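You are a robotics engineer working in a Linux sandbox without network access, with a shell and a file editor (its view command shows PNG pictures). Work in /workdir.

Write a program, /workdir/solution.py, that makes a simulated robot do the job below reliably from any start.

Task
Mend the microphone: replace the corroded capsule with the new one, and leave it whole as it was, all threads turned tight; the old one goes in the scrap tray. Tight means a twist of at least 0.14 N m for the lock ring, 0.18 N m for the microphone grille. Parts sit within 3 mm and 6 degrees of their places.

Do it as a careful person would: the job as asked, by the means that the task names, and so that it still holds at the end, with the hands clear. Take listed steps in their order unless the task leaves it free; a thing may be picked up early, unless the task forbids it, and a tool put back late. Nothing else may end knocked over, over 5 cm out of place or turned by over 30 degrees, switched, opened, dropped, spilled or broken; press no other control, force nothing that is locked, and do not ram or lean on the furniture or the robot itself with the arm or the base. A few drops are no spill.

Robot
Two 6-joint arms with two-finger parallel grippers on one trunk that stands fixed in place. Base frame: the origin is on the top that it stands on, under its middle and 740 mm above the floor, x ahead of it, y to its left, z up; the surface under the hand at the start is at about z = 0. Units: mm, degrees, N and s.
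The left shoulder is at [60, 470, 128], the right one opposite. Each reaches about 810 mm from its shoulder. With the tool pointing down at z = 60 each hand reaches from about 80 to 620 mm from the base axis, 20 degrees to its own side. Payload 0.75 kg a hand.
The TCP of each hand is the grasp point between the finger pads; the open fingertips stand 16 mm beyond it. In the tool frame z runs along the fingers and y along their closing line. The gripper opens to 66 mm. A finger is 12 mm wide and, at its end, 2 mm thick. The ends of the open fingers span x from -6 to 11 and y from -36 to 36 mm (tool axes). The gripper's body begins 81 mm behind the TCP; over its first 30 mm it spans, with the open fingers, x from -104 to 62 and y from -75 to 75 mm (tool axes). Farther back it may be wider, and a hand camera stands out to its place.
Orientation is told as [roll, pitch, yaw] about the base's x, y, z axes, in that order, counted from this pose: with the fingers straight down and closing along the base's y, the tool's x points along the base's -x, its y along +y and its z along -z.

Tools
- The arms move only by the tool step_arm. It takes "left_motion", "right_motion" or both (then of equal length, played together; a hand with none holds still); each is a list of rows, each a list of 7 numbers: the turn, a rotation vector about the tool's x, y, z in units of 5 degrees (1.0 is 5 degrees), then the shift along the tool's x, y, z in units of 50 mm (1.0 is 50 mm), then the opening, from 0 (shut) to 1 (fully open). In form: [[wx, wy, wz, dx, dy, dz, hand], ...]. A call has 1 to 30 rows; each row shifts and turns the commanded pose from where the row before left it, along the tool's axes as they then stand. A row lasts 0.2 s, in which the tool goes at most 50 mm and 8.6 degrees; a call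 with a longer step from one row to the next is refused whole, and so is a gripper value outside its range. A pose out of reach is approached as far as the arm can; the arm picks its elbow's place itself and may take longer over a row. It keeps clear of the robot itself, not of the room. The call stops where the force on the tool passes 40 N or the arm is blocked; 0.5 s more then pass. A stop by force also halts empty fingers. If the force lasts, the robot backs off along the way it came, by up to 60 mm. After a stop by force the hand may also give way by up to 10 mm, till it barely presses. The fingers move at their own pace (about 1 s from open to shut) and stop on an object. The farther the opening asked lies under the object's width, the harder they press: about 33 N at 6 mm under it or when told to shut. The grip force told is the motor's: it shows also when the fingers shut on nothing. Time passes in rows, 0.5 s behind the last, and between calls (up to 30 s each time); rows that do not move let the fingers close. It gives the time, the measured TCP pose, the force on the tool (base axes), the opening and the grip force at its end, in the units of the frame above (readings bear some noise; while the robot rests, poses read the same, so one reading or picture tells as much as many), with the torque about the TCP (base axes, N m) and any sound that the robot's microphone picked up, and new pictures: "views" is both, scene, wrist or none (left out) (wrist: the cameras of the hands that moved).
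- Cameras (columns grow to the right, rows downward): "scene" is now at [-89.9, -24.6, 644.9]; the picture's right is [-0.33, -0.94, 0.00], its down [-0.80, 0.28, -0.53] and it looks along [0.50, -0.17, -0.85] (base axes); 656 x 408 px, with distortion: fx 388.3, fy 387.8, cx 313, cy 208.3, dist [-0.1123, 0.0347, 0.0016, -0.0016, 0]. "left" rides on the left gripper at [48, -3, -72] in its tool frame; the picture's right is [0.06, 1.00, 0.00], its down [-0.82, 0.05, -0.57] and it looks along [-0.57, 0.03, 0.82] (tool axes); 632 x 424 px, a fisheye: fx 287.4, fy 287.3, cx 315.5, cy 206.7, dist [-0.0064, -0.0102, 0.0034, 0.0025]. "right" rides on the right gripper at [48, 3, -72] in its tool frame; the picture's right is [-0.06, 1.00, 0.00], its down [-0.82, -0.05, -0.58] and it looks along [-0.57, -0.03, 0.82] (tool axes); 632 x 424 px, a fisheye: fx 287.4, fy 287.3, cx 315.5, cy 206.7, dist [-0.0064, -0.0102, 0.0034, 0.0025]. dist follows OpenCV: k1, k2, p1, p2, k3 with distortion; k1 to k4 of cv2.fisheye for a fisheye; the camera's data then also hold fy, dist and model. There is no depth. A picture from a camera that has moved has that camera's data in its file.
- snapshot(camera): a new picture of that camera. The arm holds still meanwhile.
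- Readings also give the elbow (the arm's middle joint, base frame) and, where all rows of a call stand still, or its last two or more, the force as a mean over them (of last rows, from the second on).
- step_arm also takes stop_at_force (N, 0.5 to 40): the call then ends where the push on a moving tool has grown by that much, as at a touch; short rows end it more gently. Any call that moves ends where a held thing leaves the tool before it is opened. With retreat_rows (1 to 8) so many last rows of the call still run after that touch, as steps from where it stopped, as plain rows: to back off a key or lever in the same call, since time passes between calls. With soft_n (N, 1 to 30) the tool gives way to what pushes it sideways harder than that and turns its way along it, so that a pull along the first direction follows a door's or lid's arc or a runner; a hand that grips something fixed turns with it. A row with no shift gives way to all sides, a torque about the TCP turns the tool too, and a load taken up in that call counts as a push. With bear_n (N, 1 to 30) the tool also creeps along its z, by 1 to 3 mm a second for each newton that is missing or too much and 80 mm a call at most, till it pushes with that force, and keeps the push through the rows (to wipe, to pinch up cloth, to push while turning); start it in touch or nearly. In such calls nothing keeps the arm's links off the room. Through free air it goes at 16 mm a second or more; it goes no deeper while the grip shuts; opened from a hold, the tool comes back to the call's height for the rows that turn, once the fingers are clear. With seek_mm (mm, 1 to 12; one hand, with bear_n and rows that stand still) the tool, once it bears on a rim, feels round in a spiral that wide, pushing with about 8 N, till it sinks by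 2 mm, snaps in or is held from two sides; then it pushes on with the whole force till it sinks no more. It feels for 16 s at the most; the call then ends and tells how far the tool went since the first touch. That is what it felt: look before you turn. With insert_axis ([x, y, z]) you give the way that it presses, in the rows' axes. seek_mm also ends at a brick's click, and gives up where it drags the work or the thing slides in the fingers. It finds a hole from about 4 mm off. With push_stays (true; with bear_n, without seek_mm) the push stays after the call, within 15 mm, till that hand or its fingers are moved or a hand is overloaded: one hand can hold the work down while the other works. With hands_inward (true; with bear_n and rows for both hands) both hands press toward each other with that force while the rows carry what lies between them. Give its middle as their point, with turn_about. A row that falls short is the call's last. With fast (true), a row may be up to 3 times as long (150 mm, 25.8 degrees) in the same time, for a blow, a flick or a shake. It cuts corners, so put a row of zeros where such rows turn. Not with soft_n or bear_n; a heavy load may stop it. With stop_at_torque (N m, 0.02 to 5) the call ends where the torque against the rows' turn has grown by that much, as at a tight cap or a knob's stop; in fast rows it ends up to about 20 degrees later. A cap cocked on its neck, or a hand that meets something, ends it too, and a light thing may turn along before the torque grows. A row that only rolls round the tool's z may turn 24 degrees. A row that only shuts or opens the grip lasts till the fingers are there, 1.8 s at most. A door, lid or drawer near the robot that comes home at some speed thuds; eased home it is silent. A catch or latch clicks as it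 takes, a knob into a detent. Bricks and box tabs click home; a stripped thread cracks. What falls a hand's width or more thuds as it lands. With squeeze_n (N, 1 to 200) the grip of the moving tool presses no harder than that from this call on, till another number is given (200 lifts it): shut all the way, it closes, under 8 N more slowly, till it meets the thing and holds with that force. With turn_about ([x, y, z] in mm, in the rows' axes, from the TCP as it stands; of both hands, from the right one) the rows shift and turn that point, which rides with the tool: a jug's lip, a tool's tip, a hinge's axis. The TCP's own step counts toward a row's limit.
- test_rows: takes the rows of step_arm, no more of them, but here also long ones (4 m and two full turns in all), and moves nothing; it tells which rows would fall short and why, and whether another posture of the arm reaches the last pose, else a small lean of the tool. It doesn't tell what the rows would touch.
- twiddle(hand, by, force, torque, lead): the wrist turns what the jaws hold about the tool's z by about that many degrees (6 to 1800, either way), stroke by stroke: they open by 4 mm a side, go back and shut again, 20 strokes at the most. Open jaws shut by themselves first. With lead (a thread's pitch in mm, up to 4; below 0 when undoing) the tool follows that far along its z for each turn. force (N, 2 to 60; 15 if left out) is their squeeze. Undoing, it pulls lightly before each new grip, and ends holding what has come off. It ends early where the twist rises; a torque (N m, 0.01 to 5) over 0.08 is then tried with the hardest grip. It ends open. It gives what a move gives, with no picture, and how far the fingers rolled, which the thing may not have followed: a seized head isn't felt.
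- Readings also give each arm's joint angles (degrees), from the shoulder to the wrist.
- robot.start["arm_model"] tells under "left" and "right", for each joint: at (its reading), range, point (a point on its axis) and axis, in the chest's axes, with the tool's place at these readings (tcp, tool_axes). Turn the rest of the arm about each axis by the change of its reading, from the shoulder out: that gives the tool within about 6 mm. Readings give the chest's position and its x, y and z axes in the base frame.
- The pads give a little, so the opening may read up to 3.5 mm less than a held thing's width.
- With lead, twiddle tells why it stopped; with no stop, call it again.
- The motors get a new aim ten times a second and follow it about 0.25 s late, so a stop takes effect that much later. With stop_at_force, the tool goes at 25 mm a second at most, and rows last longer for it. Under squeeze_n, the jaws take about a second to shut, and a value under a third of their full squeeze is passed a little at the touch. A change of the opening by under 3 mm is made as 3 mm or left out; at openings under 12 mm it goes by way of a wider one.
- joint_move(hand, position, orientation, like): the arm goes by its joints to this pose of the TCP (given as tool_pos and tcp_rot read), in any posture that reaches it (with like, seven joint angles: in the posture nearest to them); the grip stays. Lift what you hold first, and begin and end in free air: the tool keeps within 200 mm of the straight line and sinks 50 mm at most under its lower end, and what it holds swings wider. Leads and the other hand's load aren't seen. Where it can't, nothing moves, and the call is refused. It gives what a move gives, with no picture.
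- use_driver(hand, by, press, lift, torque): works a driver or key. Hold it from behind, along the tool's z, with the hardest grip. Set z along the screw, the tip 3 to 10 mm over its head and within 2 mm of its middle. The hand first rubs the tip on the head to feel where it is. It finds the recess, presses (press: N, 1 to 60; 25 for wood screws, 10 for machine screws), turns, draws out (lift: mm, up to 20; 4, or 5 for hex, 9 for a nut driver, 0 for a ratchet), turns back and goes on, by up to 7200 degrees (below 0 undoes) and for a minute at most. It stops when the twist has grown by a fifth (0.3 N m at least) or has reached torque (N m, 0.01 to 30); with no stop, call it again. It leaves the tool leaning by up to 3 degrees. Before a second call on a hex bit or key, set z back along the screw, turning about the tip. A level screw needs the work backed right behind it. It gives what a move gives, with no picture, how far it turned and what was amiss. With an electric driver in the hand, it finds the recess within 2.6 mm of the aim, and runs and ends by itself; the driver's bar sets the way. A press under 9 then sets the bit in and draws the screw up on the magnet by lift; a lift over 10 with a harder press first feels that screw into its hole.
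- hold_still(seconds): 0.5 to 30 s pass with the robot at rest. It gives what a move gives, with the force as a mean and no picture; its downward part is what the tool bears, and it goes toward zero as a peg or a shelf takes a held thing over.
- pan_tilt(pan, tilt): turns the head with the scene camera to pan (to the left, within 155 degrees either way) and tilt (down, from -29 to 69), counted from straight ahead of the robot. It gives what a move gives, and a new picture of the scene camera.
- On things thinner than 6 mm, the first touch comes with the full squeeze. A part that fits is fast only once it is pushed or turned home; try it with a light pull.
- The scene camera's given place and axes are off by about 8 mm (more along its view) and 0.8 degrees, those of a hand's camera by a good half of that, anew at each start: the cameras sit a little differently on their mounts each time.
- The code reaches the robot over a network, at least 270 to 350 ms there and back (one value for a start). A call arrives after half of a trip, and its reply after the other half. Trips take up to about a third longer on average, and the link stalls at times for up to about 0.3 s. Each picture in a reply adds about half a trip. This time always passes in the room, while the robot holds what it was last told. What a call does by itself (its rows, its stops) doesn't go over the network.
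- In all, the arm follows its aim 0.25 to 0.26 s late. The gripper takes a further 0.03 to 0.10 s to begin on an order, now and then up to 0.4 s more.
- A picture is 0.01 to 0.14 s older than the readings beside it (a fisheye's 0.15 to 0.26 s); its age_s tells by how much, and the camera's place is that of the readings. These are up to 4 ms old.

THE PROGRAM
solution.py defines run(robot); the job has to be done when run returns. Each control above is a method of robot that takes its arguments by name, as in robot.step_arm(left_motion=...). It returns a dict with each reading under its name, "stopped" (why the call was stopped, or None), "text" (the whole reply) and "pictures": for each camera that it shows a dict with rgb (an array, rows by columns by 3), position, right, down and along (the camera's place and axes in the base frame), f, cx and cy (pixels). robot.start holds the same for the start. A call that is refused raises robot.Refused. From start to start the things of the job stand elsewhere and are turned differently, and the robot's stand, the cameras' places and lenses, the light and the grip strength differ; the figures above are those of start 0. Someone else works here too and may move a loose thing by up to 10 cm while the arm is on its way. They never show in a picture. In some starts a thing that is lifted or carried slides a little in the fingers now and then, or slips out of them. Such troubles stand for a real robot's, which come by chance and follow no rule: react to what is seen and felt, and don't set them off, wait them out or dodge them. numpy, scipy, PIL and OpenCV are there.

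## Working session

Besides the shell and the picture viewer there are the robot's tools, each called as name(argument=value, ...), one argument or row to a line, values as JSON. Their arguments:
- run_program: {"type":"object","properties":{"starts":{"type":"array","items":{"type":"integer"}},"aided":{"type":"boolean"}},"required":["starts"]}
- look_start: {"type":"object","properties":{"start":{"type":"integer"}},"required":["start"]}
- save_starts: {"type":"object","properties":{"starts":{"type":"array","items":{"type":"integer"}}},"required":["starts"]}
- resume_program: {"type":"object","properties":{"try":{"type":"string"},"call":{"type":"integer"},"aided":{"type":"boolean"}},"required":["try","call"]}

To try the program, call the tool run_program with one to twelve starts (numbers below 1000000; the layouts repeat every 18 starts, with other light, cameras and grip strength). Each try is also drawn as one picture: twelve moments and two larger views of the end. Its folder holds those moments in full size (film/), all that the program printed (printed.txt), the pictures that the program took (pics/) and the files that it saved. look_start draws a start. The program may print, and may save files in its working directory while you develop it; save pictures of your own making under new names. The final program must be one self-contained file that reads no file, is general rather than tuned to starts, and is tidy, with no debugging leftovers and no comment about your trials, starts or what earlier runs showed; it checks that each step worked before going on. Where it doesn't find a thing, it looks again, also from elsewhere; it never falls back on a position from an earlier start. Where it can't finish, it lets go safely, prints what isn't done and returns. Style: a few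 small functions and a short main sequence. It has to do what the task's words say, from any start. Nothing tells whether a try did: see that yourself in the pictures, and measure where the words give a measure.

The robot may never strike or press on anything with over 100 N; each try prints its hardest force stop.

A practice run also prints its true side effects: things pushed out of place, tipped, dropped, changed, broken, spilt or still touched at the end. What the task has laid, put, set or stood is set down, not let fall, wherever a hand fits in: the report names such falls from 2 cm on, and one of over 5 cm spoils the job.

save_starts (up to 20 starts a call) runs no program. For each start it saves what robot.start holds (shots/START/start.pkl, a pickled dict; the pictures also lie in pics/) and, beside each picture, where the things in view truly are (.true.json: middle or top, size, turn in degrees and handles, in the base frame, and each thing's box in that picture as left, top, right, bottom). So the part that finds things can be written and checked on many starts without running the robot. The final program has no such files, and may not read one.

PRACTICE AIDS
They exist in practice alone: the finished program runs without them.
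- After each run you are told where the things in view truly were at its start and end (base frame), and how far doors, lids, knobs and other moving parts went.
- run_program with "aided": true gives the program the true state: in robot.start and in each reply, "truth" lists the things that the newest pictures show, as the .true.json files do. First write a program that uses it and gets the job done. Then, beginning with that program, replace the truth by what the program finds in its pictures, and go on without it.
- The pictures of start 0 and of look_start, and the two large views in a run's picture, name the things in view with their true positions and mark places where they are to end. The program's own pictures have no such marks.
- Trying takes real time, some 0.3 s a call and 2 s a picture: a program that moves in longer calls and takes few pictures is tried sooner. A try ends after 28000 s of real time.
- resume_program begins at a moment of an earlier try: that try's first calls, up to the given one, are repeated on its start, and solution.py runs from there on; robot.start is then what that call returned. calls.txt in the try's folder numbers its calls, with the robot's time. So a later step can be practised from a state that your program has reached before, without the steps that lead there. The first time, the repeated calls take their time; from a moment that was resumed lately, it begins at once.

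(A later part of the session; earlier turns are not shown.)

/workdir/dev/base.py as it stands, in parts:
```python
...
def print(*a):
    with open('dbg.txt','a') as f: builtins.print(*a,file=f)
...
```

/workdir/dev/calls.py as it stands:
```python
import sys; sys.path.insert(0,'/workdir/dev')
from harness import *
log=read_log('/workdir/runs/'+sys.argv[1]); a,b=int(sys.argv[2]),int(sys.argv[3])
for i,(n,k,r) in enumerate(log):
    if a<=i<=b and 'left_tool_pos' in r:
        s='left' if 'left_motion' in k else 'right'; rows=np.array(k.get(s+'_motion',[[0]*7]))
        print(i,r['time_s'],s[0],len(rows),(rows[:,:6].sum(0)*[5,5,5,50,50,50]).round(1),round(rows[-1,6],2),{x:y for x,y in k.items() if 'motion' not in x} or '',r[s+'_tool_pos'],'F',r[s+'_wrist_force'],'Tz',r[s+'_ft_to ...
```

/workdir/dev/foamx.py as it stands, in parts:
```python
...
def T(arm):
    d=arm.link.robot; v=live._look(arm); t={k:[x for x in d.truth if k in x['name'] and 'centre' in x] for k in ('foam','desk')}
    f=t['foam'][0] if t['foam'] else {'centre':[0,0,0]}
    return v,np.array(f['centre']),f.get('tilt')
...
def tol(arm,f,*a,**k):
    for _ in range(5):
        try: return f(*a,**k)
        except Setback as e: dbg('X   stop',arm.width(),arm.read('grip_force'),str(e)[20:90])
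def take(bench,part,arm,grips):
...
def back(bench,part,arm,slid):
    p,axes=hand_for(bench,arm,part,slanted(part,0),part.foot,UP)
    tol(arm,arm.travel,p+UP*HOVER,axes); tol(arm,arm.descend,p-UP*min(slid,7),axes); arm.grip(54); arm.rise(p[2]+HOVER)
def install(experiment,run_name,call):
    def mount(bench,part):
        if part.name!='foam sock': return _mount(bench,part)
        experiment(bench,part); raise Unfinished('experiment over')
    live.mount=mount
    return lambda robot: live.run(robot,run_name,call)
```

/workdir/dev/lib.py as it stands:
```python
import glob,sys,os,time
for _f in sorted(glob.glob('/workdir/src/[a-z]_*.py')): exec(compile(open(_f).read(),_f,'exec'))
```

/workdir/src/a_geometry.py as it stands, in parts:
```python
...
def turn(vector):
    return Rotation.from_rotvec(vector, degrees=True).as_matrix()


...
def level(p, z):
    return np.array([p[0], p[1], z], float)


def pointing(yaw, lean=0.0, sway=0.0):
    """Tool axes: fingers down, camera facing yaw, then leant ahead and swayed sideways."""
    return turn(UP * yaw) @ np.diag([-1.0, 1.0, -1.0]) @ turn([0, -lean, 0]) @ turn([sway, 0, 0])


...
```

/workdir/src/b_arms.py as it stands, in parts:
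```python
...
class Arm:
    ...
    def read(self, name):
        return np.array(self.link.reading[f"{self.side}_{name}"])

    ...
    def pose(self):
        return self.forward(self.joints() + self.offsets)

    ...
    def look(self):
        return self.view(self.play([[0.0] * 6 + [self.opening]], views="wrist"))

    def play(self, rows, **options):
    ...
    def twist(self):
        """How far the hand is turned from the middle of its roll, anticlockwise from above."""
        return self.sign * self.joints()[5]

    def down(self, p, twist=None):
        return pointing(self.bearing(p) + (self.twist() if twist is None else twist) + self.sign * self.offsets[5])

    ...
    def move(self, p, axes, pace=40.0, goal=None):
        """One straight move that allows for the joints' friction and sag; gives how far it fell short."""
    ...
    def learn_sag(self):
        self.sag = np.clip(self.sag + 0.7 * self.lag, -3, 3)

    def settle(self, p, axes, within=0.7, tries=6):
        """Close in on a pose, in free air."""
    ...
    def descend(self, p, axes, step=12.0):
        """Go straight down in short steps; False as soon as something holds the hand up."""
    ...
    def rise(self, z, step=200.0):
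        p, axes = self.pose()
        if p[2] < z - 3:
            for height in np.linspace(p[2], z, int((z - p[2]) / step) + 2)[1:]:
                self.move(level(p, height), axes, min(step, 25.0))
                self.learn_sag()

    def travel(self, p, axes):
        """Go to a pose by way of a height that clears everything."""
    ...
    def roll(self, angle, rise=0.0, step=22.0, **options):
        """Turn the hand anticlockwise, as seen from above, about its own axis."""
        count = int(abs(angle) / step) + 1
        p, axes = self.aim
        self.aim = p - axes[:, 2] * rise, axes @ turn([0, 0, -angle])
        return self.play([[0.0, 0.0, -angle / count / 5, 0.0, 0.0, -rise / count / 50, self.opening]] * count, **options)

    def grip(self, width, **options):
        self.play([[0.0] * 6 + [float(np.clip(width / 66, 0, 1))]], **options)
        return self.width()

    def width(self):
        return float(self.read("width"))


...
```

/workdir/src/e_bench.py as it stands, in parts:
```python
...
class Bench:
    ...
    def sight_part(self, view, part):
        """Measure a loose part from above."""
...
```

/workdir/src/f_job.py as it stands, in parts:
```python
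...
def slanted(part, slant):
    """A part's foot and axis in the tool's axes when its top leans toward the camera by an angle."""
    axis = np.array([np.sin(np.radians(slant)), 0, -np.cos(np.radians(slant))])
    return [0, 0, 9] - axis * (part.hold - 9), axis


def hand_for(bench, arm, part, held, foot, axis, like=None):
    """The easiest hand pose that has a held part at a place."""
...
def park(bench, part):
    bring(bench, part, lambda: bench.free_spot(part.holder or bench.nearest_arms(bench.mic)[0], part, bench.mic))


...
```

```bash
cd /workdir; grep -A2 "^X" runs/028_start11/dbg.txt | grep -v "^  *\(\[\|part\|edges\|mic\)" | cut -c1-200; tail -3 runs/028_start11/dbg.txt | cut -c1-200
```

```text
X take [(33.4, 1.2), (30.3, 2.8)] [-0.78  0.   22.22]
X [312] hover p=[198.   10.  214.1] w=32.9 g=1.1 Fz=-3.6 foam [196.  12. 207.] 1
X TRY (-1, 0) start [-1.9 -0.6 25.7] end [-1.7 -0.2 16. ] foam [195.  12. 167.] 0 -> [195.  12. 158.] 2 w 32.9 1.8 ?
X TRY (0, 0) start [ 0.2 -0.1 25.5] end [-0.2  1.  12.3] foam [197.  13. 167.] 1 -> [197.  13. 155.] 1 w 32.8 0.9 IN
X TRY (-2, 0) start [-2.2  0.1 22.8] end [-2.1 -0.8 16.7] foam [194.  12. 166.] 1 -> [195.  11. 160.] 4 w 32.8 1.1 ?
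X TRY (-3, 0) start [-2.9 -0.4 22.9] end [-3.1  0.  14.4] foam [194.  12. 166.] 1 -> [194.  12. 160.] 1 w 32.8 0.9 blocked
X TRY (-4, 0) start [-3.2  0.1 20.1] end [-4.6 -0.4 11.1] foam [193.  12. 166.] 2 -> [192.  12. 160.] 1 w 32.8 0.3 blocked
--
X take [(32.0, 1.1), (31.9, 0.2)] [-0.67 -0.   23.1 ]
X [389] hover p=[197.7  11.6 214.5] w=31.9 g=0.8 Fz=-3.7 foam [196.  14. 207.] 0
X TRY (1, 0) start [ 0.4  0.1 24.5] end [ 0.7 -0.2 15. ] foam [197.  14. 166.] 0 -> [197.  13. 157.] 2 w 31.9 0.3 IN
X TRY (2, 0) start [ 2.1  0.1 23.8] end [ 1.1 -0.2 14.7] foam [198.  13. 165.] 2 -> [197.  13. 159.] 2 w 31.9 0.4 blocked
X TRY (-1, 1) start [-1.2  0.9 23.8] end [-0.1  0.9 14.5] foam [195.  14. 168.] 3 -> [196.  14. 159.] 4 w 31.9 0.4 ?
X TRY (-1, -1) start [-1.2 -1.2 23.1] end [-1.4 -1.3 14.1] foam [194.  12. 168.] 4 -> [195.  12. 160.] 1 w 31.9 1.3 ?
X TRY (-1, 2) start [-1.2  1.8 21.4] end [-1.4  2.4 12.4] foam [195.  15. 167.] 2 -> [194.  17. 159.] 7 w 31.9 0.4 ?
--
X take [(32.2, 1.0), (32.2, 1.0)] [ 0.6   0.   25.11]
X [470] hover p=[200.6  10.5 216.9] w=32.2 g=1.2 Fz=-3.5 foam [198.  14. 207.] 0
X TRY (-1, -2) start [-0.9 -2.  25.9] end [-0.8 -2.  14.4] foam [195.  11. 168.] 0 -> [196.  10. 159.] 5 w 32.2 0.2 blocked
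X TRY (-1, 3) start [-0.3  2.8 21.5] end [-2.2  2.4 14.8] foam [196.  15. 166.] 5 -> [194.  15. 160.] 2 w 32.2 1.1 ?
X TRY (-1, -3) start [-1.5 -3.  24.4] end [-1.4 -3.1 12.8] foam [195.  10. 169.] 2 -> [195.   9. 159.] 4 w 32.2 1.2 blocked
X axes [[-0.34  0.94 -0.  ]
 [ 0.94  0.34  0.  ]
 [ 0.    0.   -1.  ]]
END calls 513 sim 833.6 cpu 19
```

```bash
cd /workdir; cat > solution.py <<'EOF'
import sys; sys.path.insert(0,'/workdir/dev')
from foamx import *
def experiment(bench,part):
    arm=bench.arms[0]; fresh=False
    for d in [(0,0),(2,0),(-2,0),(0,2),(0,-2),(3,0),(-3,0),(0,3),(0,-3),(1.5,1.5),(-1.5,-1.5),(-1.5,1.5),(1.5,-1.5)]:
        if not fresh:
            p,axes=take(bench,part,arm,[(32.5,3)]); fresh=True; slid=0; w0=arm.width()
        foot=level(bench.mic,126); held=axes.T@(foot-p); top=level(bench.mic,145.5)+axes[:,0]*d[0]+axes[:,1]*d[1]; out=[]
        for k,(s,h,th) in enumerate([(5,9,18),(5,-1.5,18),(-1.5,-2.5,10),(-1,-8,0)]):
            R=turn(axes[:,1]*-th)@axes; q=top+axes[:,0]*s+UP*h-R@held
            if k==0: tol(arm,arm.settle,q,R,0.6,10)
            else: tol(arm,arm.move,q,R,3.0); arm.learn_sag()
            v,c,t=T(arm); out+=[(axes.T@(arm.pose()[0]-q)).round(1),c,t,'|']
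        dbg('X TRY',d,*out,'w',arm.width(),'IN' if c[2]<156 else 'BLOCKED', 'lean',(-R[:,2]@axes[:,0]).round(2))
        slid=max(0,c[2]-arm.pose()[0][2]+7); tol(arm,arm.move,p+UP*32,axes,5.0); v,c,t=T(arm)
        if slid>2 or abs(arm.width()-w0)>0.9 or t>3:
            back(bench,part,arm,slid); fresh=False
run=install(experiment,'026_start11',300)
EOF
python - <<'EOF'
import sys; sys.path.insert(0,'/workdir/dev')
from lib import *
axes=pointing(-70); R=turn(axes[:,1]*-18)@axes
print('top leans along tool x:',-R[:,2]@axes[:,0])
EOF
```

```text
top leans along tool x: 0.30901699437494734
```

resume_program(
  try="026_start11",
  call=300,
  aided=true,
)

```text
start 11: the program ran to its end; ended at 812 s after 178 calls; force stops 0; side effects: none; picture: runs/029_start11/film.png
truly, at the start (base frame, mm): desk microphone middle [209.0, 9.0, 60.0], turned -80.0 degrees; new capsule middle [195.0, 172.0, 29.0], turned -92.0 degrees; microphone grille middle [209.0, 9.0, 134.0], turned -80.0 degrees; scrap tray top [242.0, -187.0, 4.0], turned -87.0 degrees; scrap tray middle [242.0, -187.0, 15.0], turned -87.0 degrees; microphone board middle [257.0, 220.0, 11.0], turned -92.0 degrees; microphone leaflet middle [540.0, 3.0, 133.0], turned -91.0 degrees; blue plug middle [449.0, 296.0, 15.0], turned 49.0 degrees; blue plug middle [487.0, 296.0, 15.0], turned 42.0 degrees; red plug middle [521.0, 296.0, 15.0], turned 42.0 degrees; teal t-shirt middle [522.0, -352.0, 44.0], its own corners (two of the hem, then the upper outer ends) [[428.0, -360.0, 4.0], [532.0, -334.0, 2.0], [441.0, -481.0, 12.0], [453.0, -293.0, 1.0]], the middle of its top edge [632.0, -384.0, 4.0], 12% lying open; red plug middle [559.0, 296.0, 15.0], turned 76.0 degrees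; blue patch lead middle [468.0, 393.0, 11.0]; orange plug middle [593.0, 296.0, 15.0], turned 54.0 degrees; short lead board middle [540.0, 360.0, 5.0], turned -90.0 degrees; red patch lead middle [540.0, 392.0, 11.0]
truly, at the end (base frame, mm): desk microphone middle [196.0, 12.0, 60.0], turned -80.0 degrees; new capsule middle [195.0, 12.0, 127.0], turned -117.0 degrees; foam sock middle [279.0, 176.0, 24.0], turned -71.0 degrees; lock ring middle [196.0, 12.0, 119.0], turned -164.0 degrees; microphone grille middle [107.0, 121.0, 34.0], turned -26.0 degrees; corroded capsule middle [246.0, -182.0, 22.0], turned -87.0 degrees; scrap tray top [242.0, -187.0, 4.0], turned -87.0 degrees; microphone board middle [256.0, 223.0, 11.0], turned -93.0 degrees; scrap tray middle [242.0, -187.0, 15.0], turned -87.0 degrees; blue plug middle [449.0, 296.0, 15.0], turned 49.0 degrees; blue patch lead middle [468.0, 393.0, 11.0]; blue plug middle [487.0, 296.0, 15.0], turned 42.0 degrees; teal t-shirt middle [522.0, -352.0, 44.0], its own corners (two of the hem, then the upper outer ends) [[428.0, -360.0, 4.0], [532.0, -334.0, 2.0], [441.0, -481.0, 12.0], [453.0, -293.0, 1.0]], the middle of its top edge [632.0, -384.0, 4.0], 12% lying open; red plug middle [521.0, 296.0, 15.0], turned 42.0 degrees; red patch lead middle [540.0, 392.0, 11.0]; short lead board middle [540.0, 360.0, 5.0], turned -90.0 degrees
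Not done: experiment over
```

```bash
cd /workdir; grep "^X" runs/029_start11/dbg.txt | sed 's/\. / /g; s/\.\]/]/g; s/  */ /g' | cut -c1-230; tail -3 runs/029_start11/dbg.txt | cut -c1-200
```

```text
X take [(33.4, 1.3), (33.4, 0.7)] [-0.73 0 22.03]
X [312] hover p=[199.9 9.7 213.2] w=32.1 g=0.0 Fz=-4.1 foam [279 176 24] 0
X TRY (0, 0) [0.2 0 0.1] [279 176 24] 0 | [-0.7 -0 -2 ] [279 176 24] 0 | [ 0.2 -1.2 -0.1] [279 176 24] 0 | [-0.6 -0.1 -0.4] [279 176 24] 0 | w 32.1 IN lean -0.0
X TRY (2, 0) [-0.3 0.4 -1.5] [279 176 24] 0 | [-1 0.6 -1.4] [279 176 24] 0 | [ 0.2 -0.1 0.4] [279 176 24] 0 | [-0.9 1 -0.3] [279 176 24] 0 | w 32.1 IN lean -0.0
X TRY (-2, 0) [0.3 0.4 1 ] [279 176 24] 0 | [ 0.3 -0.7 -2.1] [279 176 24] 0 | [-0.3 -2.2 -0.8] [279 176 24] 0 | [-0.5 -0.3 0.2] [279 176 24] 0 | w 32.1 IN lean -0.0
X TRY (0, 2) [ 0.1 -0.5 0.9] [279 176 24] 0 | [-0.4 -1.1 -2.1] [279 176 24] 0 | [-0.4 -2.2 -1.3] [279 176 24] 0 | [-0.3 -0.1 -0.9] [279 176 24] 0 | w 32.1 IN lean -0.0
X TRY (0, -2) [-0.1 -0.5 1.7] [279 176 24] 0 | [ 0.2 -0.5 -0.6] [279 176 24] 0 | [ 0.5 -0.8 -1.8] [279 176 24] 0 | [-0.6 -0.5 -1.4] [279 176 24] 0 | w 32.1 IN lean -0.0
X TRY (3, 0) [-0.2 0.3 2.1] [279 176 24] 0 | [ 0.3 -0.9 -1.9] [279 176 24] 0 | [ 0.9 -1.4 -1.2] [279 176 24] 0 | [-0.5 0.4 -0.5] [279 176 24] 0 | w 32.1 IN lean -0.0
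X TRY (-3, 0) [-0.8 -0.6 -1.3] [279 176 24] 0 | [-1 0.5 -1.1] [279 176 24] 0 | [-0.2 1.1 0 ] [279 176 24] 0 | [-0.4 -0.3 0.4] [279 176 24] 0 | w 32.1 IN lean -0.0
X TRY (0, 3) [-0.4 -0.3 -0.6] [279 176 24] 0 | [-0.2 -0.1 -1.7] [279 176 24] 0 | [ 0.6 -0.9 0.2] [279 176 24] 0 | [-0.9 -0.3 -0.4] [279 176 24] 0 | w 32.1 IN lean -0.0
X TRY (0, -3) [ 0.2 -0.5 0.9] [279 176 24] 0 | [-0.2 -1.2 -1.4] [279 176 24] 0 | [ 0.9 -1 0.3] [279 176 24] 0 | [-0.7 0.9 -0.1] [279 176 24] 0 | w 32.1 IN lean -0.0
X TRY (1.5, 1.5) [-0 -0.1 1.5] [279 176 24] 0 | [0.8 0.2 0.6] [279 176 24] 0 | [ 0.2 -1.2 -2.4] [279 176 24] 0 | [-0.4 -0.5 -1.4] [279 176 24] 0 | w 32.1 IN lean -0.0
X TRY (-1.5, -1.5) [-0 -0.2 1.1] [279 176 24] 0 | [-0.3 -0.4 0.4] [279 176 24] 0 | [ 1.1 -1.3 -1.5] [279 176 24] 0 | [-0.7 0.2 -0 ] [279 176 24] 0 | w 32.1 IN lean -0.0
X TRY (-1.5, 1.5) [ 0 -0.2 -0.5] [279 176 24] 0 | [ 0.7 0.3 -1.5] [279 176 24] 0 | [-0.8 -0.7 -1.1] [279 176 24] 0 | [-1.2 0.3 0.5] [279 176 24] 0 | w 32.1 IN lean -0.0
X TRY (1.5, -1.5) [-0.3 -0.5 -0.1] [279 176 24] 0 | [-0.1 -0.2 -2.1] [279 176 24] 0 | [ 0.3 -0.7 -0.1] [279 176 24] 0 | [-0.6 -0.1 -1.3] [279 176 24] 0 | w 32.1 IN lean -0.0
X TRY (-1.5, 1.5) [ 0.  -0.2 -0.5] [279. 176.  24.] 0 | [ 0.7  0.3 -1.5] [279. 176.  24.] 0 | [-0.8 -0.7 -1.1] [279. 176.  24.] 0 | [-1.2  0.3  0.5] [279. 176.  24.] 0 | w 32.1 IN lean -0.0
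X TRY (1.5, -1.5) [-0.3 -0.5 -0.1] [279. 176.  24.] 0 | [-0.1 -0.2 -2.1] [279. 176.  24.] 0 | [ 0.3 -0.7 -0.1] [279. 176.  24.] 0 | [-0.6 -0.1 -1.3] [279. 176.  24.] 0 | w 32.1 IN lean -0.0
END calls 478 sim 811.9 cpu 19
```

```bash
cd /workdir; cat > solution.py <<'EOF'
import sys; sys.path.insert(0,'/workdir/dev')
from foamx import *
def experiment(bench,part):
    arm=bench.arms[0]
    held=slanted(part,0); p,axes=hand_for(bench,arm,part,held,part.foot,UP)
    for grips in [[(31.5,3)],[(31,20)],[(0,1)],[(0,2)],[(0,3)],[(30,3)],[(31.5,20)],[(0,8),(32,8)],[(29,20),(32.5,20)],[(0,1)],[(0,2)],[(31.5,3)],[(31,20)]]:
        arm.opening=54/66; arm.travel(p+UP*HOVER,axes); bench.sight_part(arm.look(),part)
        p,axes=hand_for(bench,arm,part,held,part.foot,UP,like=axes)
        arm.settle(p+UP*27,axes,2.0); arm.descend(p,axes,16.0); arm.settle(p,axes,0.6,8)
        out=[]
        def rec(): out.append(f"{arm.width()}/{float(arm.read('grip_force'))}"+('!' if arm.link.reading['stopped'] else ''))
        shut,n=grips[0]
        arm.grip(shut,squeeze_n=n); rec()
        for _ in range(2): arm.play([[0.0]*6+[arm.opening]]*2); rec()
        out.append('lift')
        for z in (6,40,10):
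            try: arm.move(p+UP*z,axes,10.0)
            except Setback: pass
            rec()
        v,c,t=T(arm); out.append(f"{(c-arm.pose()[0]).round(1)} {t}")
        for shut,n in grips[1:]:
            arm.grip(shut,squeeze_n=n); rec(); arm.play([[0.0]*6+[arm.opening]]*2); rec(); v,c,t=T(arm); out.append(f"{(c-arm.pose()[0]).round(1)} {t}")
        dbg('X',grips,*out)
        tol(arm,arm.descend,p,axes); arm.grip(54); arm.rise(p[2]+HOVER)
run=install(experiment,'026_start11',300)
EOF
```

```text
(no output)
```

resume_program(
  try="026_start11",
  call=300,
  aided=true,
)

```text
start 11: the program ran to its end; ended at 856 s after 211 calls; force stops 0; side effects: none; picture: runs/030_start11/film.png
truly, at the start (base frame, mm): desk microphone middle [209.0, 9.0, 60.0], turned -80.0 degrees; new capsule middle [195.0, 172.0, 29.0], turned -92.0 degrees; microphone grille middle [209.0, 9.0, 134.0], turned -80.0 degrees; scrap tray top [242.0, -187.0, 4.0], turned -87.0 degrees; scrap tray middle [242.0, -187.0, 15.0], turned -87.0 degrees; microphone board middle [257.0, 220.0, 11.0], turned -92.0 degrees; microphone leaflet middle [540.0, 3.0, 133.0], turned -91.0 degrees; blue plug middle [449.0, 296.0, 15.0], turned 49.0 degrees; blue plug middle [487.0, 296.0, 15.0], turned 42.0 degrees; red plug middle [521.0, 296.0, 15.0], turned 42.0 degrees; teal t-shirt middle [522.0, -352.0, 44.0], its own corners (two of the hem, then the upper outer ends) [[428.0, -360.0, 4.0], [532.0, -334.0, 2.0], [441.0, -481.0, 12.0], [453.0, -293.0, 1.0]], the middle of its top edge [632.0, -384.0, 4.0], 12% lying open; red plug middle [559.0, 296.0, 15.0], turned 76.0 degrees; blue patch lead middle [468.0, 393.0, 11.0]; orange plug middle [593.0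, 296.0, 15.0], turned 54.0 degrees; short lead board middle [540.0, 360.0, 5.0], turned -90.0 degrees; red patch lead middle [540.0, 392.0, 11.0]
truly, at the end (base frame, mm): desk microphone middle [196.0, 12.0, 60.0], turned -80.0 degrees; new capsule middle [195.0, 12.0, 127.0], turned -117.0 degrees; foam sock middle [294.0, 177.0, 24.0], turned -72.0 degrees; lock ring middle [196.0, 12.0, 119.0], turned -164.0 degrees; microphone grille middle [107.0, 121.0, 34.0], turned -26.0 degrees; corroded capsule middle [246.0, -182.0, 22.0], turned -87.0 degrees; scrap tray top [242.0, -187.0, 4.0], turned -87.0 degrees; microphone board middle [256.0, 223.0, 11.0], turned -93.0 degrees; scrap tray middle [242.0, -187.0, 15.0], turned -87.0 degrees; blue plug middle [449.0, 296.0, 15.0], turned 49.0 degrees; blue patch lead middle [468.0, 393.0, 11.0]; blue plug middle [487.0, 296.0, 15.0], turned 42.0 degrees; teal t-shirt middle [522.0, -352.0, 44.0], its own corners (two of the hem, then the upper outer ends) [[428.0, -360.0, 4.0], [532.0, -334.0, 2.0], [441.0, -481.0, 12.0], [453.0, -293.0, 1.0]], the middle of its top edge [632.0, -384.0, 4.0], 12% lying open; red plug middle [521.0, 296.0, 15.0], turned 42.0 degrees; red patch lead middle [540.0, 392.0, 11.0]; short lead board middle [540.0, 360.0, 5.0], turned -90.0 degrees
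Not done: experiment over
```

```bash
cd /workdir; grep "^X" runs/030_start11/dbg.txt | sed 's/\. / /g; s/\.\]/]/g; s/  */ /g' | cut -c1-230; tail -1 runs/030_start11/dbg.txt | cut -c1-200
```

```text
X [(31.5, 3)] 32.1/10.1 31.5/1.1! 31.6/1.4 lift 31.6/1.6 31.6/1.1 31.6/1.8 [-0.3 0.6 -6.9] 1
X [(31, 20)] 31.3/1.9 31.1/1.4! 31.1/1.4 lift 31.1/1.7 31.1/1.1 31.1/2.4 [-1.1 1.2 -5.7] 0
X [(0, 1)] 32.4/1.0 32.2/1.1 32.2/0.6 lift 32.2/0.8 32.2/1.3 32.2/0.4 [-1.9 1.4 -5.9] 1
X [(0, 2)] 30.9/4.8 30.2/1.9 30.2/1.7 lift 30.2/2.1 30.2/2.1 30.2/2.0 [-1.4 1.4 -8.2] 1
X [(0, 3)] 30.3/1.4 30.4/1.6 30.4/1.5 lift 30.4/1.5 30.4/1.9 30.4/1.4 [-2.6 2.8 -8.7] 0
X [(30, 3)] 30.6/6.3 28.5/3.4! 28.5/2.7 lift 28.3/2.5 28.3/2.8 28.3/2.7 [-1.8 2.1 -9.1] 0
X [(31.5, 20)] 31.7/1.1 31.7/0.7 31.7/1.1 lift 31.7/0.7 31.7/1.5 31.7/0.9 [ -3 3 -11.1] 0
X [(0, 8), (32, 8)] 30.2/3.7 25.9/6.8 25.7/5.6 lift 25.7/6.0 25.7/5.7 25.7/5.6 [ -2.1 1.5 -11 ] 0 32.2/2.1 32.2/1.6 [ -2.4 1.3 -17.5] 7
X [(29, 20), (32.5, 20)] 28.9/3.2 28.7/2.3! 28.7/2.9 lift 28.7/2.1 28.7/2.8 28.7/2.4 [-1.9 1.4 -8 ] 1 32.2/0.8 33.0/1.2 [ -1 1.4 -19.5] 0
X [(0, 1)] 32.0/1.1 32.0/0.9 32.0/0.9 lift 32.0/0.7 32.0/0.8 32.0/1.0 [ -1.2 2.1 -10.6] 0
X [(0, 2)] 30.8/1.8 30.6/1.1 30.7/1.2 lift 30.6/1.1 30.6/0.7 30.6/1.5 [-2.2 2.2 -7.6] 0
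X [(31.5, 3)] 30.4/1.4! 31.6/0.6! 31.6/1.3 lift 31.6/0.8 31.6/0.7 31.6/0.8 [-2.6 2.6 -9.8] 0
X [(31, 20)] 30.8/1.0! 31.5/1.0 31.5/1.2 lift 31.5/0.7 31.5/1.4 31.5/0.9 [-1.2 1.4 -9.4] 0
END calls 511 sim 855.4 cpu 19
```

```bash
cd /workdir; cat > solution.py <<'EOF'
import sys; sys.path.insert(0,'/workdir/dev')
from foamx import *
def experiment(bench,part):
    arm=bench.arms[0]; fresh=False
    for n,d in [(1,d) for d in [(0,0),(2,0),(-2,0),(0,2),(0,-2),(3,0),(-3,0),(0,3),(0,-3)]]+[(2,d) for d in [(0,0),(1.5,1.5),(-1.5,-1.5),(-1.5,1.5),(1.5,-1.5)]]:
        p,axes=take(bench,part,arm,[(0,n)])
        foot=level(bench.mic,126); held=axes.T@(foot-p); top=level(bench.mic,145.5)+axes[:,0]*d[0]+axes[:,1]*d[1]; out=[]
        for k,(s,h,th) in enumerate([(5,9,18),(5,-1.5,18),(-1.5,-2.5,10),(-1,-8,0)]):
            R=turn(axes[:,1]*-th)@axes; q=top+axes[:,0]*s+UP*h-R@held
            if k==0: tol(arm,arm.settle,q,R,0.6,10)
            else: tol(arm,arm.move,q,R,3.0); arm.learn_sag()
            v,c,t=T(arm); out+=[(axes.T@(arm.pose()[0]-q)).round(1),c,t,arm.width(),'|']
        dbg('X TRY',n,d,*out,'IN' if c[2]<156 else 'BLOCKED')
        slid=max(0,c[2]-arm.pose()[0][2]+7); tol(arm,arm.move,p+UP*32,axes,5.0)
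        back(bench,part,arm,slid)
run=install(experiment,'026_start11',300)
EOF
```

```text
(no output)
```

resume_program(
  try="026_start11",
  call=300,
  aided=true,
)

```text
start 11: the program ran to its end; ended at 1297 s after 504 calls; force stops 0; side effects: none; picture: runs/031_start11/film.png
truly, at the start (base frame, mm): desk microphone middle [209.0, 9.0, 60.0], turned -80.0 degrees; new capsule middle [195.0, 172.0, 29.0], turned -92.0 degrees; microphone grille middle [209.0, 9.0, 134.0], turned -80.0 degrees; scrap tray top [242.0, -187.0, 4.0], turned -87.0 degrees; scrap tray middle [242.0, -187.0, 15.0], turned -87.0 degrees; microphone board middle [257.0, 220.0, 11.0], turned -92.0 degrees; microphone leaflet middle [540.0, 3.0, 133.0], turned -91.0 degrees; blue plug middle [449.0, 296.0, 15.0], turned 49.0 degrees; blue plug middle [487.0, 296.0, 15.0], turned 42.0 degrees; red plug middle [521.0, 296.0, 15.0], turned 42.0 degrees; teal t-shirt middle [522.0, -352.0, 44.0], its own corners (two of the hem, then the upper outer ends) [[428.0, -360.0, 4.0], [532.0, -334.0, 2.0], [441.0, -481.0, 12.0], [453.0, -293.0, 1.0]], the middle of its top edge [632.0, -384.0, 4.0], 12% lying open; red plug middle [559.0, 296.0, 15.0], turned 76.0 degrees; blue patch lead middle [468.0, 393.0, 11.0]; orange plug middle [593.0, 296.0, 15.0], turned 54.0 degrees; short lead board middle [540.0, 360.0, 5.0], turned -90.0 degrees; red patch lead middle [540.0, 392.0, 11.0]
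truly, at the end (base frame, mm): desk microphone middle [196.0, 12.0, 60.0], turned -80.0 degrees; new capsule middle [196.0, 12.0, 127.0], turned -111.0 degrees; foam sock middle [274.0, 182.0, 24.0], turned -72.0 degrees; lock ring middle [196.0, 12.0, 119.0], turned -164.0 degrees; microphone grille middle [107.0, 121.0, 34.0], turned -26.0 degrees; corroded capsule middle [246.0, -182.0, 22.0], turned -87.0 degrees; scrap tray top [242.0, -187.0, 4.0], turned -87.0 degrees; microphone board middle [256.0, 223.0, 11.0], turned -93.0 degrees; scrap tray middle [242.0, -187.0, 15.0], turned -87.0 degrees; blue plug middle [449.0, 296.0, 15.0], turned 49.0 degrees; blue patch lead middle [468.0, 393.0, 11.0]; blue plug middle [487.0, 296.0, 15.0], turned 42.0 degrees; teal t-shirt middle [522.0, -352.0, 44.0], its own corners (two of the hem, then the upper outer ends) [[428.0, -360.0, 4.0], [532.0, -334.0, 2.0], [441.0, -481.0, 12.0], [453.0, -293.0, 1.0]], the middle of its top edge [632.0, -384.0, 4.0], 12% lying open; red plug middle [521.0, 296.0, 15.0], turned 42.0 degrees; red patch lead middle [540.0, 392.0, 11.0]; short lead board middle [540.0, 360.0, 5.0], turned -90.0 degrees
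Not done: experiment over
```

```bash
cd /workdir; grep "^X" runs/031_start11/dbg.txt | grep -v "X take" | sed 's/\. / /g; s/\.\]/]/g; s/  */ /g; s/Fz.*foam//' | cut -c1-230; tail -1 runs/031_start11/dbg.txt | cut -c1-200
```

```text
X [312] hover p=[202.6 7.3 213.7] w=33.3 g=1.0  [201 9 208] 1
X TRY 1 (0, 0) [0.6 0.1 1.5] [193 22 168] 19 33.3 | [0.4 0.3 2.6] [193 23 155] 35 32.6 | [ 1.8 0.2 -0.5] [195 16 157] 19 33.1 | [-0.5 -0.6 -1.7] [196 12 154] 4 33.1 | IN
X [344] hover p=[201.5 6.8 215.6] w=27.6 g=3.5  [199 10 208] 1
X TRY 1 (2, 0) [-0.4 0.4 -1.3] [193 25 171] 18 27.6 | [ 0.5 -0.4 -0.6] [192 25 159] 18 27.6 | [ 0.5 -0.7 0.1] [194 17 159] 11 27.7 | [-0.3 -0 -4.3] [196 15 160] 6 27.8 | BLOCKED
X [376] hover p=[201.8 6.9 213.7] w=27.6 g=3.3  [200 10 207] 0
X TRY 1 (-2, 0) [-0 0.2 -0.9] [194 21 170] 18 27.6 | [-0.1 0.2 0.4] [194 21 158] 20 27.8 | [ 1 -0 0.8] [195 15 160] 12 27.9 | [-1.4 -0.1 0.7] [197 11 155] 1 33.1 | IN
X [412] hover p=[202.3 6.2 216 ] w=28.9 g=2.5  [200 9 207] 1
X TRY 1 (0, 2) [ 0.4 0.3 -0.9] [195 22 171] 18 28.9 | [ 0.1 -2.7 -2.5] [192 21 162] 19 28.9 | [ 0.1 -1.3 0.1] [197 13 160] 8 32.8 | [-0.1 -1 -0.4] [198 11 155] 2 33.1 | IN
X [444] hover p=[203.5 6.9 215.9] w=27.6 g=3.6  [201 10 208] 1
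X TRY 1 (0, -2) [ 0 -0.2 0.9] [191 22 169] 18 27.6 | [ 0.4 -0.1 -0.8] [191 22 160] 19 27.6 | [ 0.2 1 -1.7] [195 14 160] 11 27.6 | [-0.9 2.1 -3.2] [197 12 160] 3 27.9 | BLOCKED
X [482] hover p=[203.8 8.3 216.7] w=28.2 g=3.1  [202 11 207] 1
X TRY 1 (3, 0) [0 0 0.3] [192 24 169] 18 28.2 | [-0 -1.2 0.8] [191 24 158] 18 28.2 | [ 0.3 -0.1 -0.8] [195 16 160] 13 28.2 | [-0.7 0.2 -2.9] [196 14 160] 6 28.1 | BLOCKED
X [513] hover p=[201.3 11 217.2] w=32.8 g=1.6  [200 12 209] 0
X TRY 1 (-3, 0) [ 0.3 -0.4 -0.3] [194 19 169] 19 32.5 | [ 0.1 0 -2.7] [194 19 161] 19 32.5 | [-0.2 -0.5 -1.8] [196 12 159] 3 32.8 | [-0.5 -0.2 -0.5] [197 10 152] 7 33.1 | IN
X [546] hover p=[200.3 8 215.8] w=28.3 g=3.3  [198 11 207] 1
X TRY 1 (0, 3) [-0 -0.4 -1.6] [196 23 171] 18 28.3 | [ 0.5 0.3 -1.1] [196 24 160] 19 28.3 | [ 0.6 -2.9 -1.3] [196 15 160] 11 28.3 | [ 0.1 -1.8 0.1] [198 12 154] 1 33.1 | IN
X [589] hover p=[201.9 6.6 213.1] w=27.6 g=3.5  [199 11 204] 1
X TRY 1 (0, -3) [-0.3 -0.1 -0.4] [190 21 170] 18 27.6 | [ 0.2 0.8 -0.1] [191 22 159] 19 27.9 | [ 0.4 2.6 -0.1] [195 15 160] 12 27.9 | [-0.8 1.1 0.1] [195 11 155] 1 33.1 | IN
X [628] hover p=[201.1 7.7 216 ] w=30.8 g=1.8  [199 11 206] 0
X TRY 2 (0, 0) [-0.1 0.8 -0.3] [194 22 170] 18 30.8 | [-0.3 -0.8 1.8] [193 21 157] 19 30.8 | [ 1.4 -0.8 2.5] [195 16 157] 19 33.1 | [ 1 -0 -0.8] [196 13 155] 9 33.1 | IN
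X [668] hover p=[203 7.8 217.3] w=26.8 g=4.3  [201 9 210] 0
X TRY 2 (1.5, 1.5) [-0.1 0.1 1.7] [194 24 169] 18 26.8 | [ 0.6 0.1 -1 ] [194 24 161] 18 26.8 | [ 0.2 -0.2 -0.7] [197 16 160] 10 26.8 | [-0.4 -0.2 -5.1] [198 13 160] 1 26.8 | BLOCKED
X [699] hover p=[201.4 9.9 216 ] w=27.6 g=4.1  [200 11 207] 1
X TRY 2 (-1.5, -1.5) [-0.1 -0.2 0.9] [192 20 168] 18 27.6 | [-0.4 0.3 -1.4] [193 20 160] 18 27.6 | [-0.3 1.1 -1.3] [196 13 160] 6 27.4 | [-0.3 -0.3 -3.7] [196 10 160] 2 27.6 | BLOCKED
X [737] hover p=[201.3 7.6 215 ] w=26.4 g=4.9  [199 12 210] 2
X TRY 2 (-1.5, 1.5) [-0 -0.5 -0.9] [193 25 172] 17 26.4 | [-0.4 -0.5 -2 ] [193 24 163] 17 26.4 | [ 0.6 -0.7 -0.2] [196 17 161] 9 26.4 | [-1.1 -0.7 -3.2] [197 13 160] 1 26.8 | BLOCKED
X [775] hover p=[203.8 6.6 215.9] w=26.7 g=4.1  [201 11 206] 0
X TRY 2 (1.5, -1.5) [-0 -0.2 -1.8] [191 23 171] 18 26.7 | [-0.5 -0.1 -1.3] [191 22 160] 18 26.7 | [ 1 1.4 -1.5] [195 16 160] 11 26.7 | [-1.1 1.9 -3.6] [197 13 160] 2 27.0 | BLOCKED
END calls 804 sim 1296.9 cpu 24
```

```bash
cd /workdir; grep "^X take" runs/031_start11/dbg.txt | cut -c1-120; python dev/calls.py 031_start11 336 345 | cut -c1-220; python dev/calls.py 031_start11 505 513 | cut -c1-220
```

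```text
X take [(33.3, 1.1), (33.3, 0.9)] [-0.76  0.   21.43]
X take [(32.2, 0.4), (25.9, 2.9)] [ 0.65 -0.   24.07]
X take [(32.1, 0.6), (26.7, 1.5)] [-0.16 -0.   22.7 ]
X take [(32.1, 9.3), (28.9, 2.5)] [ 1.54 -0.   25.58]
X take [(32.2, 0.9), (27.7, 9.3)] [ 0.22 -0.   23.89]
X take [(32.2, 0.4), (27.8, 1.8)] [ 0.48 -0.   25.38]
X take [(32.8, 1.9), (32.5, 1.3)] [-1.42 -0.   23.19]
X take [(32.2, 0.9), (27.9, 2.0)] [ 0.1  -0.   24.48]
X take [(32.2, 0.7), (26.8, 6.3)] [ 2.38  0.   25.58]
X take [(30.9, 1.5), (30.8, 1.3)] [ 1.12 -0.   25.47]
X take [(30.7, 7.4), (26.4, 3.2)] [-0.6  -0.   24.67]
X take [(27.9, 6.0), (27.6, 3.6)] [-1.82  0.   24.59]
X take [(28.5, 10.0), (26.3, 3.6)] [-1.23  0.   24.49]
X take [(28.6, 8.3), (26.3, 3.8)] [ 1.72  0.   25.19]
336 609.2 l 2 [ 0.3  0.2  0.3  0.3 -2.4 13.5] 0.82  [282.5, 174.9, 45.0] F [1.3, -0.6, 2.8] Tz -0.03 w 54.1 0.1  
337 610.5 l 2 [ 0.2  0.1  0.1  0.5 -1.  13.3] 0.82  [280.4, 173.8, 31.9] F [0.1, -0.5, 3.7] Tz 0.02 w 54.1 0.0  
338 611.5 l 1 [-0.4 -0.8 -0.4 -0.7  2.2 -5.3] 0.82  [280.0, 175.4, 31.7] F [0.2, -0.1, -1.5] Tz 0.03 w 54.1 0.1  
339 612.6 l 1 [-0.1 -0.5 -0.1 -1.9  0.5 -0.8] 0.82  [281.7, 175.1, 31.7] F [1.6, -2.9, 0.1] Tz 0.04 w 54.1 0.1  
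340 615.1 l 1 [0. 0. 0. 0. 0. 0.] 0.0 {'squeeze_n': 1} [282.0, 174.8, 30.8] F [0.7, -1.2, -0.3] Tz 0.04 w 32.2 0.4  
341 616.7 l 1 [0. 0. 0. 0. 0. 0.] 0.0  [282.0, 174.9, 30.9] F [1.3, -1.0, -0.1] Tz 0.03 w 25.9 2.9  
342 619.2 l 8 [  -0.6   -0.8   -1.5   -2.2   10.7 -177.4] 0.0  [282.9, 176.2, 203.3] F [0.5, -1.4, -4.1] Tz 0.01 w 27.4 3.1  
343 621.1 l 5 [   0.5   -0.1   19.8 -110.  -151.2   -8.3] 0.0  [202.4, 7.8, 212.9] F [-2.8, 8.6, -4.5] Tz 0.04 w 27.6 3.5  
344 622.1 l 1 [0. 0. 0. 0. 0. 0.] 0.0 {'views': 'wrist'} [202.7, 7.0, 213.4] F [-1.7, 8.8, -4.2] Tz 0.01 w 27.6 3.5  ['390_left.png']
345 623.9 l 3 [ -1.1 -18.8   0.8  22.3  -4.4  29.9] 0.0  [198.1, 21.6, 174.9] F [1.5, -6.8, 0.9] Tz -0.01 w 27.6 3.9  
505 860.9 l 1 [0. 0. 0. 0. 0. 0.] 0.82 {'views': 'wrist'} [279.7, 178.7, 96.2] F [0.9, -0.7, -3.3] Tz -0.04 w 54.3 0.1  ['558_left.png']
506 862.5 l 2 [ 0.2  1.3  0.2  3.4 -1.5 48.9] 0.82  [280.5, 177.5, 59.8] F [0.4, -0.6, 2.9] Tz 0.06 w 54.3 0.1  
507 863.8 l 2 [ 0.1  0.1  0.2  0.3 -0.6 13.8] 0.82  [280.3, 177.7, 45.1] F [0.7, -1.4, 2.9] Tz 0.02 w 54.3 0.0  
508 865.1 l 2 [ 0.2  0.   0.1  0.1 -0.6 13.6] 0.82  [280.2, 177.9, 32.7] F [-0.9, -1.1, 2.0] Tz -0.02 w 54.3 0.1  
509 867.5 l 1 [0. 0. 0. 0. 0. 0.] 0.0 {'squeeze_n': 1} [279.7, 179.3, 30.0] F [-1.7, 0.5, 1.4] Tz -0.03 w 32.8 1.9  
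510 868.6 l 1 [0. 0. 0. 0. 0. 0.] 0.0  [279.7, 179.4, 30.0] F [-1.3, 1.5, 1.3] Tz -0.03 w 32.5 1.3  
511 871.1 l 8 [  -0.5   -1.1   -1.4    1.2   10.1 -183.2] 0.0  [282.1, 180.1, 201.7] F [0.6, -0.1, -4.0] Tz 0.01 w 32.8 1.5  
512 873.1 l 5 [  -0.    -0.2   19.3 -112.4 -151.1   -9.5] 0.0  [202.4, 11.3, 214.9] F [-2.2, 7.8, -3.6] Tz 0.02 w 32.8 1.0  
513 874.1 l 1 [0. 0. 0. 0. 0. 0.] 0.0 {'views': 'wrist'} [202.5, 11.2, 215.0] F [-2.3, 8.2, -3.4] Tz -0.02 w 32.8 1.6  ['566_left.png']
```

```bash
cd /workdir; sed -i 's/; arm.grip(shut); out.append((arm.width(),float(arm.read(.grip_force.))))//' dev/foamx.py; grep -n "arm.grip(shut" dev/foamx.py; cat > solution.py <<'EOF'
import sys; sys.path.insert(0,'/workdir/dev')
from foamx import *
def experiment(bench,part):
    arm=bench.arms[0]; home=part.foot.copy()
    for hook,d in [(1,d) for d in [(0,0),(2,0),(0,-2),(3,0),(0,3),(2,2),(2,-2),(-2,-2),(-3,2)]]+[(0,d) for d in [(2,0),(0,2),(-2,-1),(2,-2),(-3,0)]]:
        p,axes=take(bench,part,arm,[(0,1)])
        foot=level(bench.mic,126); held=axes.T@(foot-p); off=axes[:,0]*d[0]+axes[:,1]*d[1]; top=level(bench.mic,145.5)+off; out=[arm.width()]
        for k,(s,h,th) in enumerate([(5,9,18),(5,-1.5,18),(-2,-2.5,10),(-1,-7,0)] if hook else [(0,7,0),(0,-7,0)]):
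            R=turn(axes[:,1]*-th)@axes; q=top+axes[:,0]*s+UP*h-R@held
            if k==0: tol(arm,arm.settle,q,R,0.6,10)
            else: tol(arm,arm.move,q,R,3.0); arm.learn_sag()
        v,c,t=T(arm); out+=['D',c,t,arm.width()]
        arm.grip(39); v,c,t=T(arm); out+=['cage',c,t]
        for _ in range(2):
            if c[2]<143: break
            arm.grip(62); arm.roll(-np.copysign(90,arm.twist())); arm.settle(q+UP*2,arm.down(q),0.8,4); arm.grip(37); v,c,t=T(arm); out+=['jog',c,t]
        dbg('X TRY',hook,d,*out)
        arm.grip(60); arm.rise(p[2]+HOVER)
        part.mounted=True; part.foot=level(bench.mic,126); part.shut=0; part.squeeze=1; part.width=33.0
        if c[2]>143 or c[2]<100: dbg('X LOST'); return
        park(bench,part)
run=install(experiment,'026_start11',300)
EOF
```

```text
24:        arm.grip(shut,squeeze_n=n); out.append((arm.width(),float(arm.read('grip_force'))))
```

resume_program(
  try="026_start11",
  call=300,
  aided=true,
)

```text
start 11: the program ran to its end; ended at 1485 s after 637 calls; force stops 0; side effects: none; picture: runs/032_start11/film.png
truly, at the start (base frame, mm): desk microphone middle [209.0, 9.0, 60.0], turned -80.0 degrees; new capsule middle [195.0, 172.0, 29.0], turned -92.0 degrees; microphone grille middle [209.0, 9.0, 134.0], turned -80.0 degrees; scrap tray top [242.0, -187.0, 4.0], turned -87.0 degrees; scrap tray middle [242.0, -187.0, 15.0], turned -87.0 degrees; microphone board middle [257.0, 220.0, 11.0], turned -92.0 degrees; microphone leaflet middle [540.0, 3.0, 133.0], turned -91.0 degrees; blue plug middle [449.0, 296.0, 15.0], turned 49.0 degrees; blue plug middle [487.0, 296.0, 15.0], turned 42.0 degrees; red plug middle [521.0, 296.0, 15.0], turned 42.0 degrees; teal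 t-shirt middle [522.0, -352.0, 44.0], its own corners (two of the hem, then the upper outer ends) [[428.0, -360.0, 4.0], [532.0, -334.0, 2.0], [441.0, -481.0, 12.0], [453.0, -293.0, 1.0]], the middle of its top edge [632.0, -384.0, 4.0], 12% lying open; red plug middle [559.0, 296.0, 15.0], turned 76.0 degrees; blue patch lead middle [468.0, 393.0, 11.0]; orange plug middle [593.0, 296.0, 15.0], turned 54.0 degrees; short lead board middle [540.0, 360.0, 5.0], turned -90.0 degrees; red patch lead middle [540.0, 392.0, 11.0]
truly, at the end (base frame, mm): desk microphone middle [196.0, 12.0, 60.0], turned -80.0 degrees; new capsule middle [196.0, 13.0, 127.0], turned -114.0 degrees; foam sock middle [198.0, 9.0, 153.0], turned -94.0 degrees; lock ring middle [196.0, 12.0, 119.0], turned -164.0 degrees; microphone grille middle [107.0, 121.0, 34.0], turned -26.0 degrees; corroded capsule middle [246.0, -182.0, 22.0], turned -87.0 degrees; scrap tray top [242.0, -187.0, 4.0], turned -87.0 degrees; microphone board middle [256.0, 223.0, 11.0], turned -93.0 degrees; scrap tray middle [242.0, -187.0, 15.0], turned -87.0 degrees; blue plug middle [449.0, 296.0, 15.0], turned 49.0 degrees; blue patch lead middle [468.0, 393.0, 11.0]; blue plug middle [487.0, 296.0, 15.0], turned 42.0 degrees; teal t-shirt middle [522.0, -352.0, 44.0], its own corners (two of the hem, then the upper outer ends) [[428.0, -360.0, 4.0], [532.0, -334.0, 2.0], [441.0, -481.0, 12.0], [453.0, -293.0, 1.0]], the middle of its top edge [632.0, -384.0, 4.0], 12% lying open; red plug middle [521.0, 296.0, 15.0], turned 42.0 degrees; red patch lead middle [540.0, 392.0, 11.0]; short lead board middle [540.0, 360.0, 5.0], turned -90.0 degrees
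Not done: experiment over
```

```bash
cd /workdir; R=$(ls -d runs/* | tail -1); echo $R; grep "^X\|SETB" $R/dbg.txt | grep -v "X take\|hover" | sed 's/\. / /g; s/\.\]/]/g; s/  */ /g; s/Fz.*foam//' | cut -c1-230; tail -1 $R/dbg.txt | cut -c1-200
```

```text
runs/032_start11
X TRY 1 (0, 0) 33.3 D [196 15 153] 15 33.3 cage [196 15 152] 15 jog [197 11 141] 0
X TRY 1 (2, 0) 31.5 D [197 13 155] 2 31.5 cage [197 12 141] 0
X TRY 1 (0, -2) 31.6 D [195 12 157] 2 31.6 cage [195 12 141] 0
X TRY 1 (3, 0) 31.5 D [195 15 155] 11 31.6 cage [196 12 141] 0
X TRY 1 (0, 3) 32.4 D [198 13 155] 3 32.9 cage [198 13 141] 0
X TRY 1 (2, 2) 31.5 D [196 15 156] 10 31.5 cage [197 12 141] 0
X TRY 1 (2, -2) 31.5 D [195 14 156] 7 31.5 cage [195 12 141] 0
X TRY 1 (-2, -2) 31.5 D [196 10 155] 7 30.9 cage [196 11 141] 0
X TRY 1 (-3, 2) 30.6 D [197 10 157] 4 30.9 cage [197 11 141] 0
X TRY 0 (2, 0) 30.9 D [195 16 157] 12 30.9 cage [195 16 153] 19 jog [196 13 144] 6 jog [197 11 141] 0
X TRY 0 (0, 2) 27.6 D [199 13 160] 1 27.9 cage [201 12 157] 11 jog [196 11 141] 0
X TRY 0 (-2, -1) 32.4 D [196 8 157] 18 32.2 cage [196 8 153] 18 jog [196 12 141] 0
X TRY 0 (2, -2) 27.7 D [194 11 160] 1 28.2 cage [196 12 141] 0
X TRY 0 (-3, 0) 31.5 D [198 7 155] 22 31.6 cage [198 7 153] 22 jog [197 9 153] 18 jog [198 9 153] 16
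X LOST
END calls 937 sim 1484.8 cpu 28
```

```bash
cd /workdir; grep -n "SETBACK" runs/026_start0/dbg.txt | cut -c1-120; n=$(grep -n "microphone isn't" runs/026_start0/dbg.txt | head -1 | cut -d: -f1); sed -n "$((n-8)),$((n+16))p" runs/026_start0/dbg.txt | grep -v "] setback" | cut -c1-190
```

```text
113:SETBACK the new capsule isn't on the microphone
215:SETBACK a move was stopped: stopped in row 1 (right hand): the held thing left the tool; the commanded pose is now t
233:SETBACK the foam sock isn't on the microphone
248:SETBACK a move was stopped: stopped in row 1 (left hand): the held thing left the tool; the commanded pose is now th
259:SETBACK the microphone isn't where it was
271:SETBACK the microphone isn't where it was
283:SETBACK the microphone isn't where it was
295:SETBACK the microphone isn't where it was
307:SETBACK the microphone isn't where it was
319:SETBACK the microphone isn't where it was
331:SETBACK the microphone isn't where it was
343:SETBACK the microphone isn't where it was
355:SETBACK the microphone isn't where it was
      [460] 511_left M[276,-8,60]-76 N[276,-9,127]-142 F[324,78,15]-102 R[276,-8,119]-141 G[147,-79,34]10 O[227,-193,22]-86
   held likeness [0.88]
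   in hand foam sock 0.3 shift [-1.35  0.55 -2.05] pitch -15.2 ('true-tcp', array([  5.82, -10.4 ,  -8.99]), 0)
CARRY foam sock left 0 [319.97  83.29   0.  ] [0. 0. 1.] -> [276.  -8. 126.] [0. 0. 1.]
      [463] 514_left M[276,-8,60]-76 N[276,-9,127]-142 F[278,-13,208]-83/2 R[276,-8,119]-141 G[147,-79,34]10 O[227,-193,22]-86
   held likeness [0.78]
   in hand foam sock 0.7 shift [-6.78  1.19  4.69] pitch -5.3 ('true-tcp', array([ 7.85, -9.23, -8.36]), 2)
   mic [273.48  -7.46] moved [-2.52  0.54] 0.1
SETBACK the microphone isn't where it was
      [464] 515_left M[276,-8,60]-76 N[276,-9,127]-142 F[279,-13,208]-83/2 R[276,-8,119]-141 G[147,-79,34]10 O[227,-193,22]-86
   held likeness [0.77]
   in hand foam sock 0.7 shift [-6.83  1.19  4.77] pitch -5.4 ('true-tcp', array([ 8.66, -9.03, -8.56]), 2)
fixtures [276.  -8.   0.] 0.6577731 [ 228. -196.    0.] 0.8366861
CARRY foam sock left 0 [319.97  83.29   0.  ] [0. 0. 1.] -> [276.  -8. 126.] [0. 0. 1.]
      [477] 528_left M[276,-8,60]-76 N[276,-9,127]-142 F[284,-13,204]-83/1 R[276,-8,119]-141 G[147,-79,34]10 O[227,-193,22]-86
   held likeness [0.79]
   in hand foam sock 0.66 shift [-6.72  1.17  4.5 ] pitch -5.0 ('true-tcp', array([ 8.09, -9.43, -8.97]), 1)
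   mic [273.44  -7.38] moved [-2.56  0.62] 0.1
SETBACK the microphone isn't where it was
      [478] 529_left M[276,-8,60]-76 N[276,-9,127]-142 F[284,-13,204]-83/1 R[276,-8,119]-141 G[147,-79,34]10 O[227,-193,22]-86
   held likeness [0.78]
```

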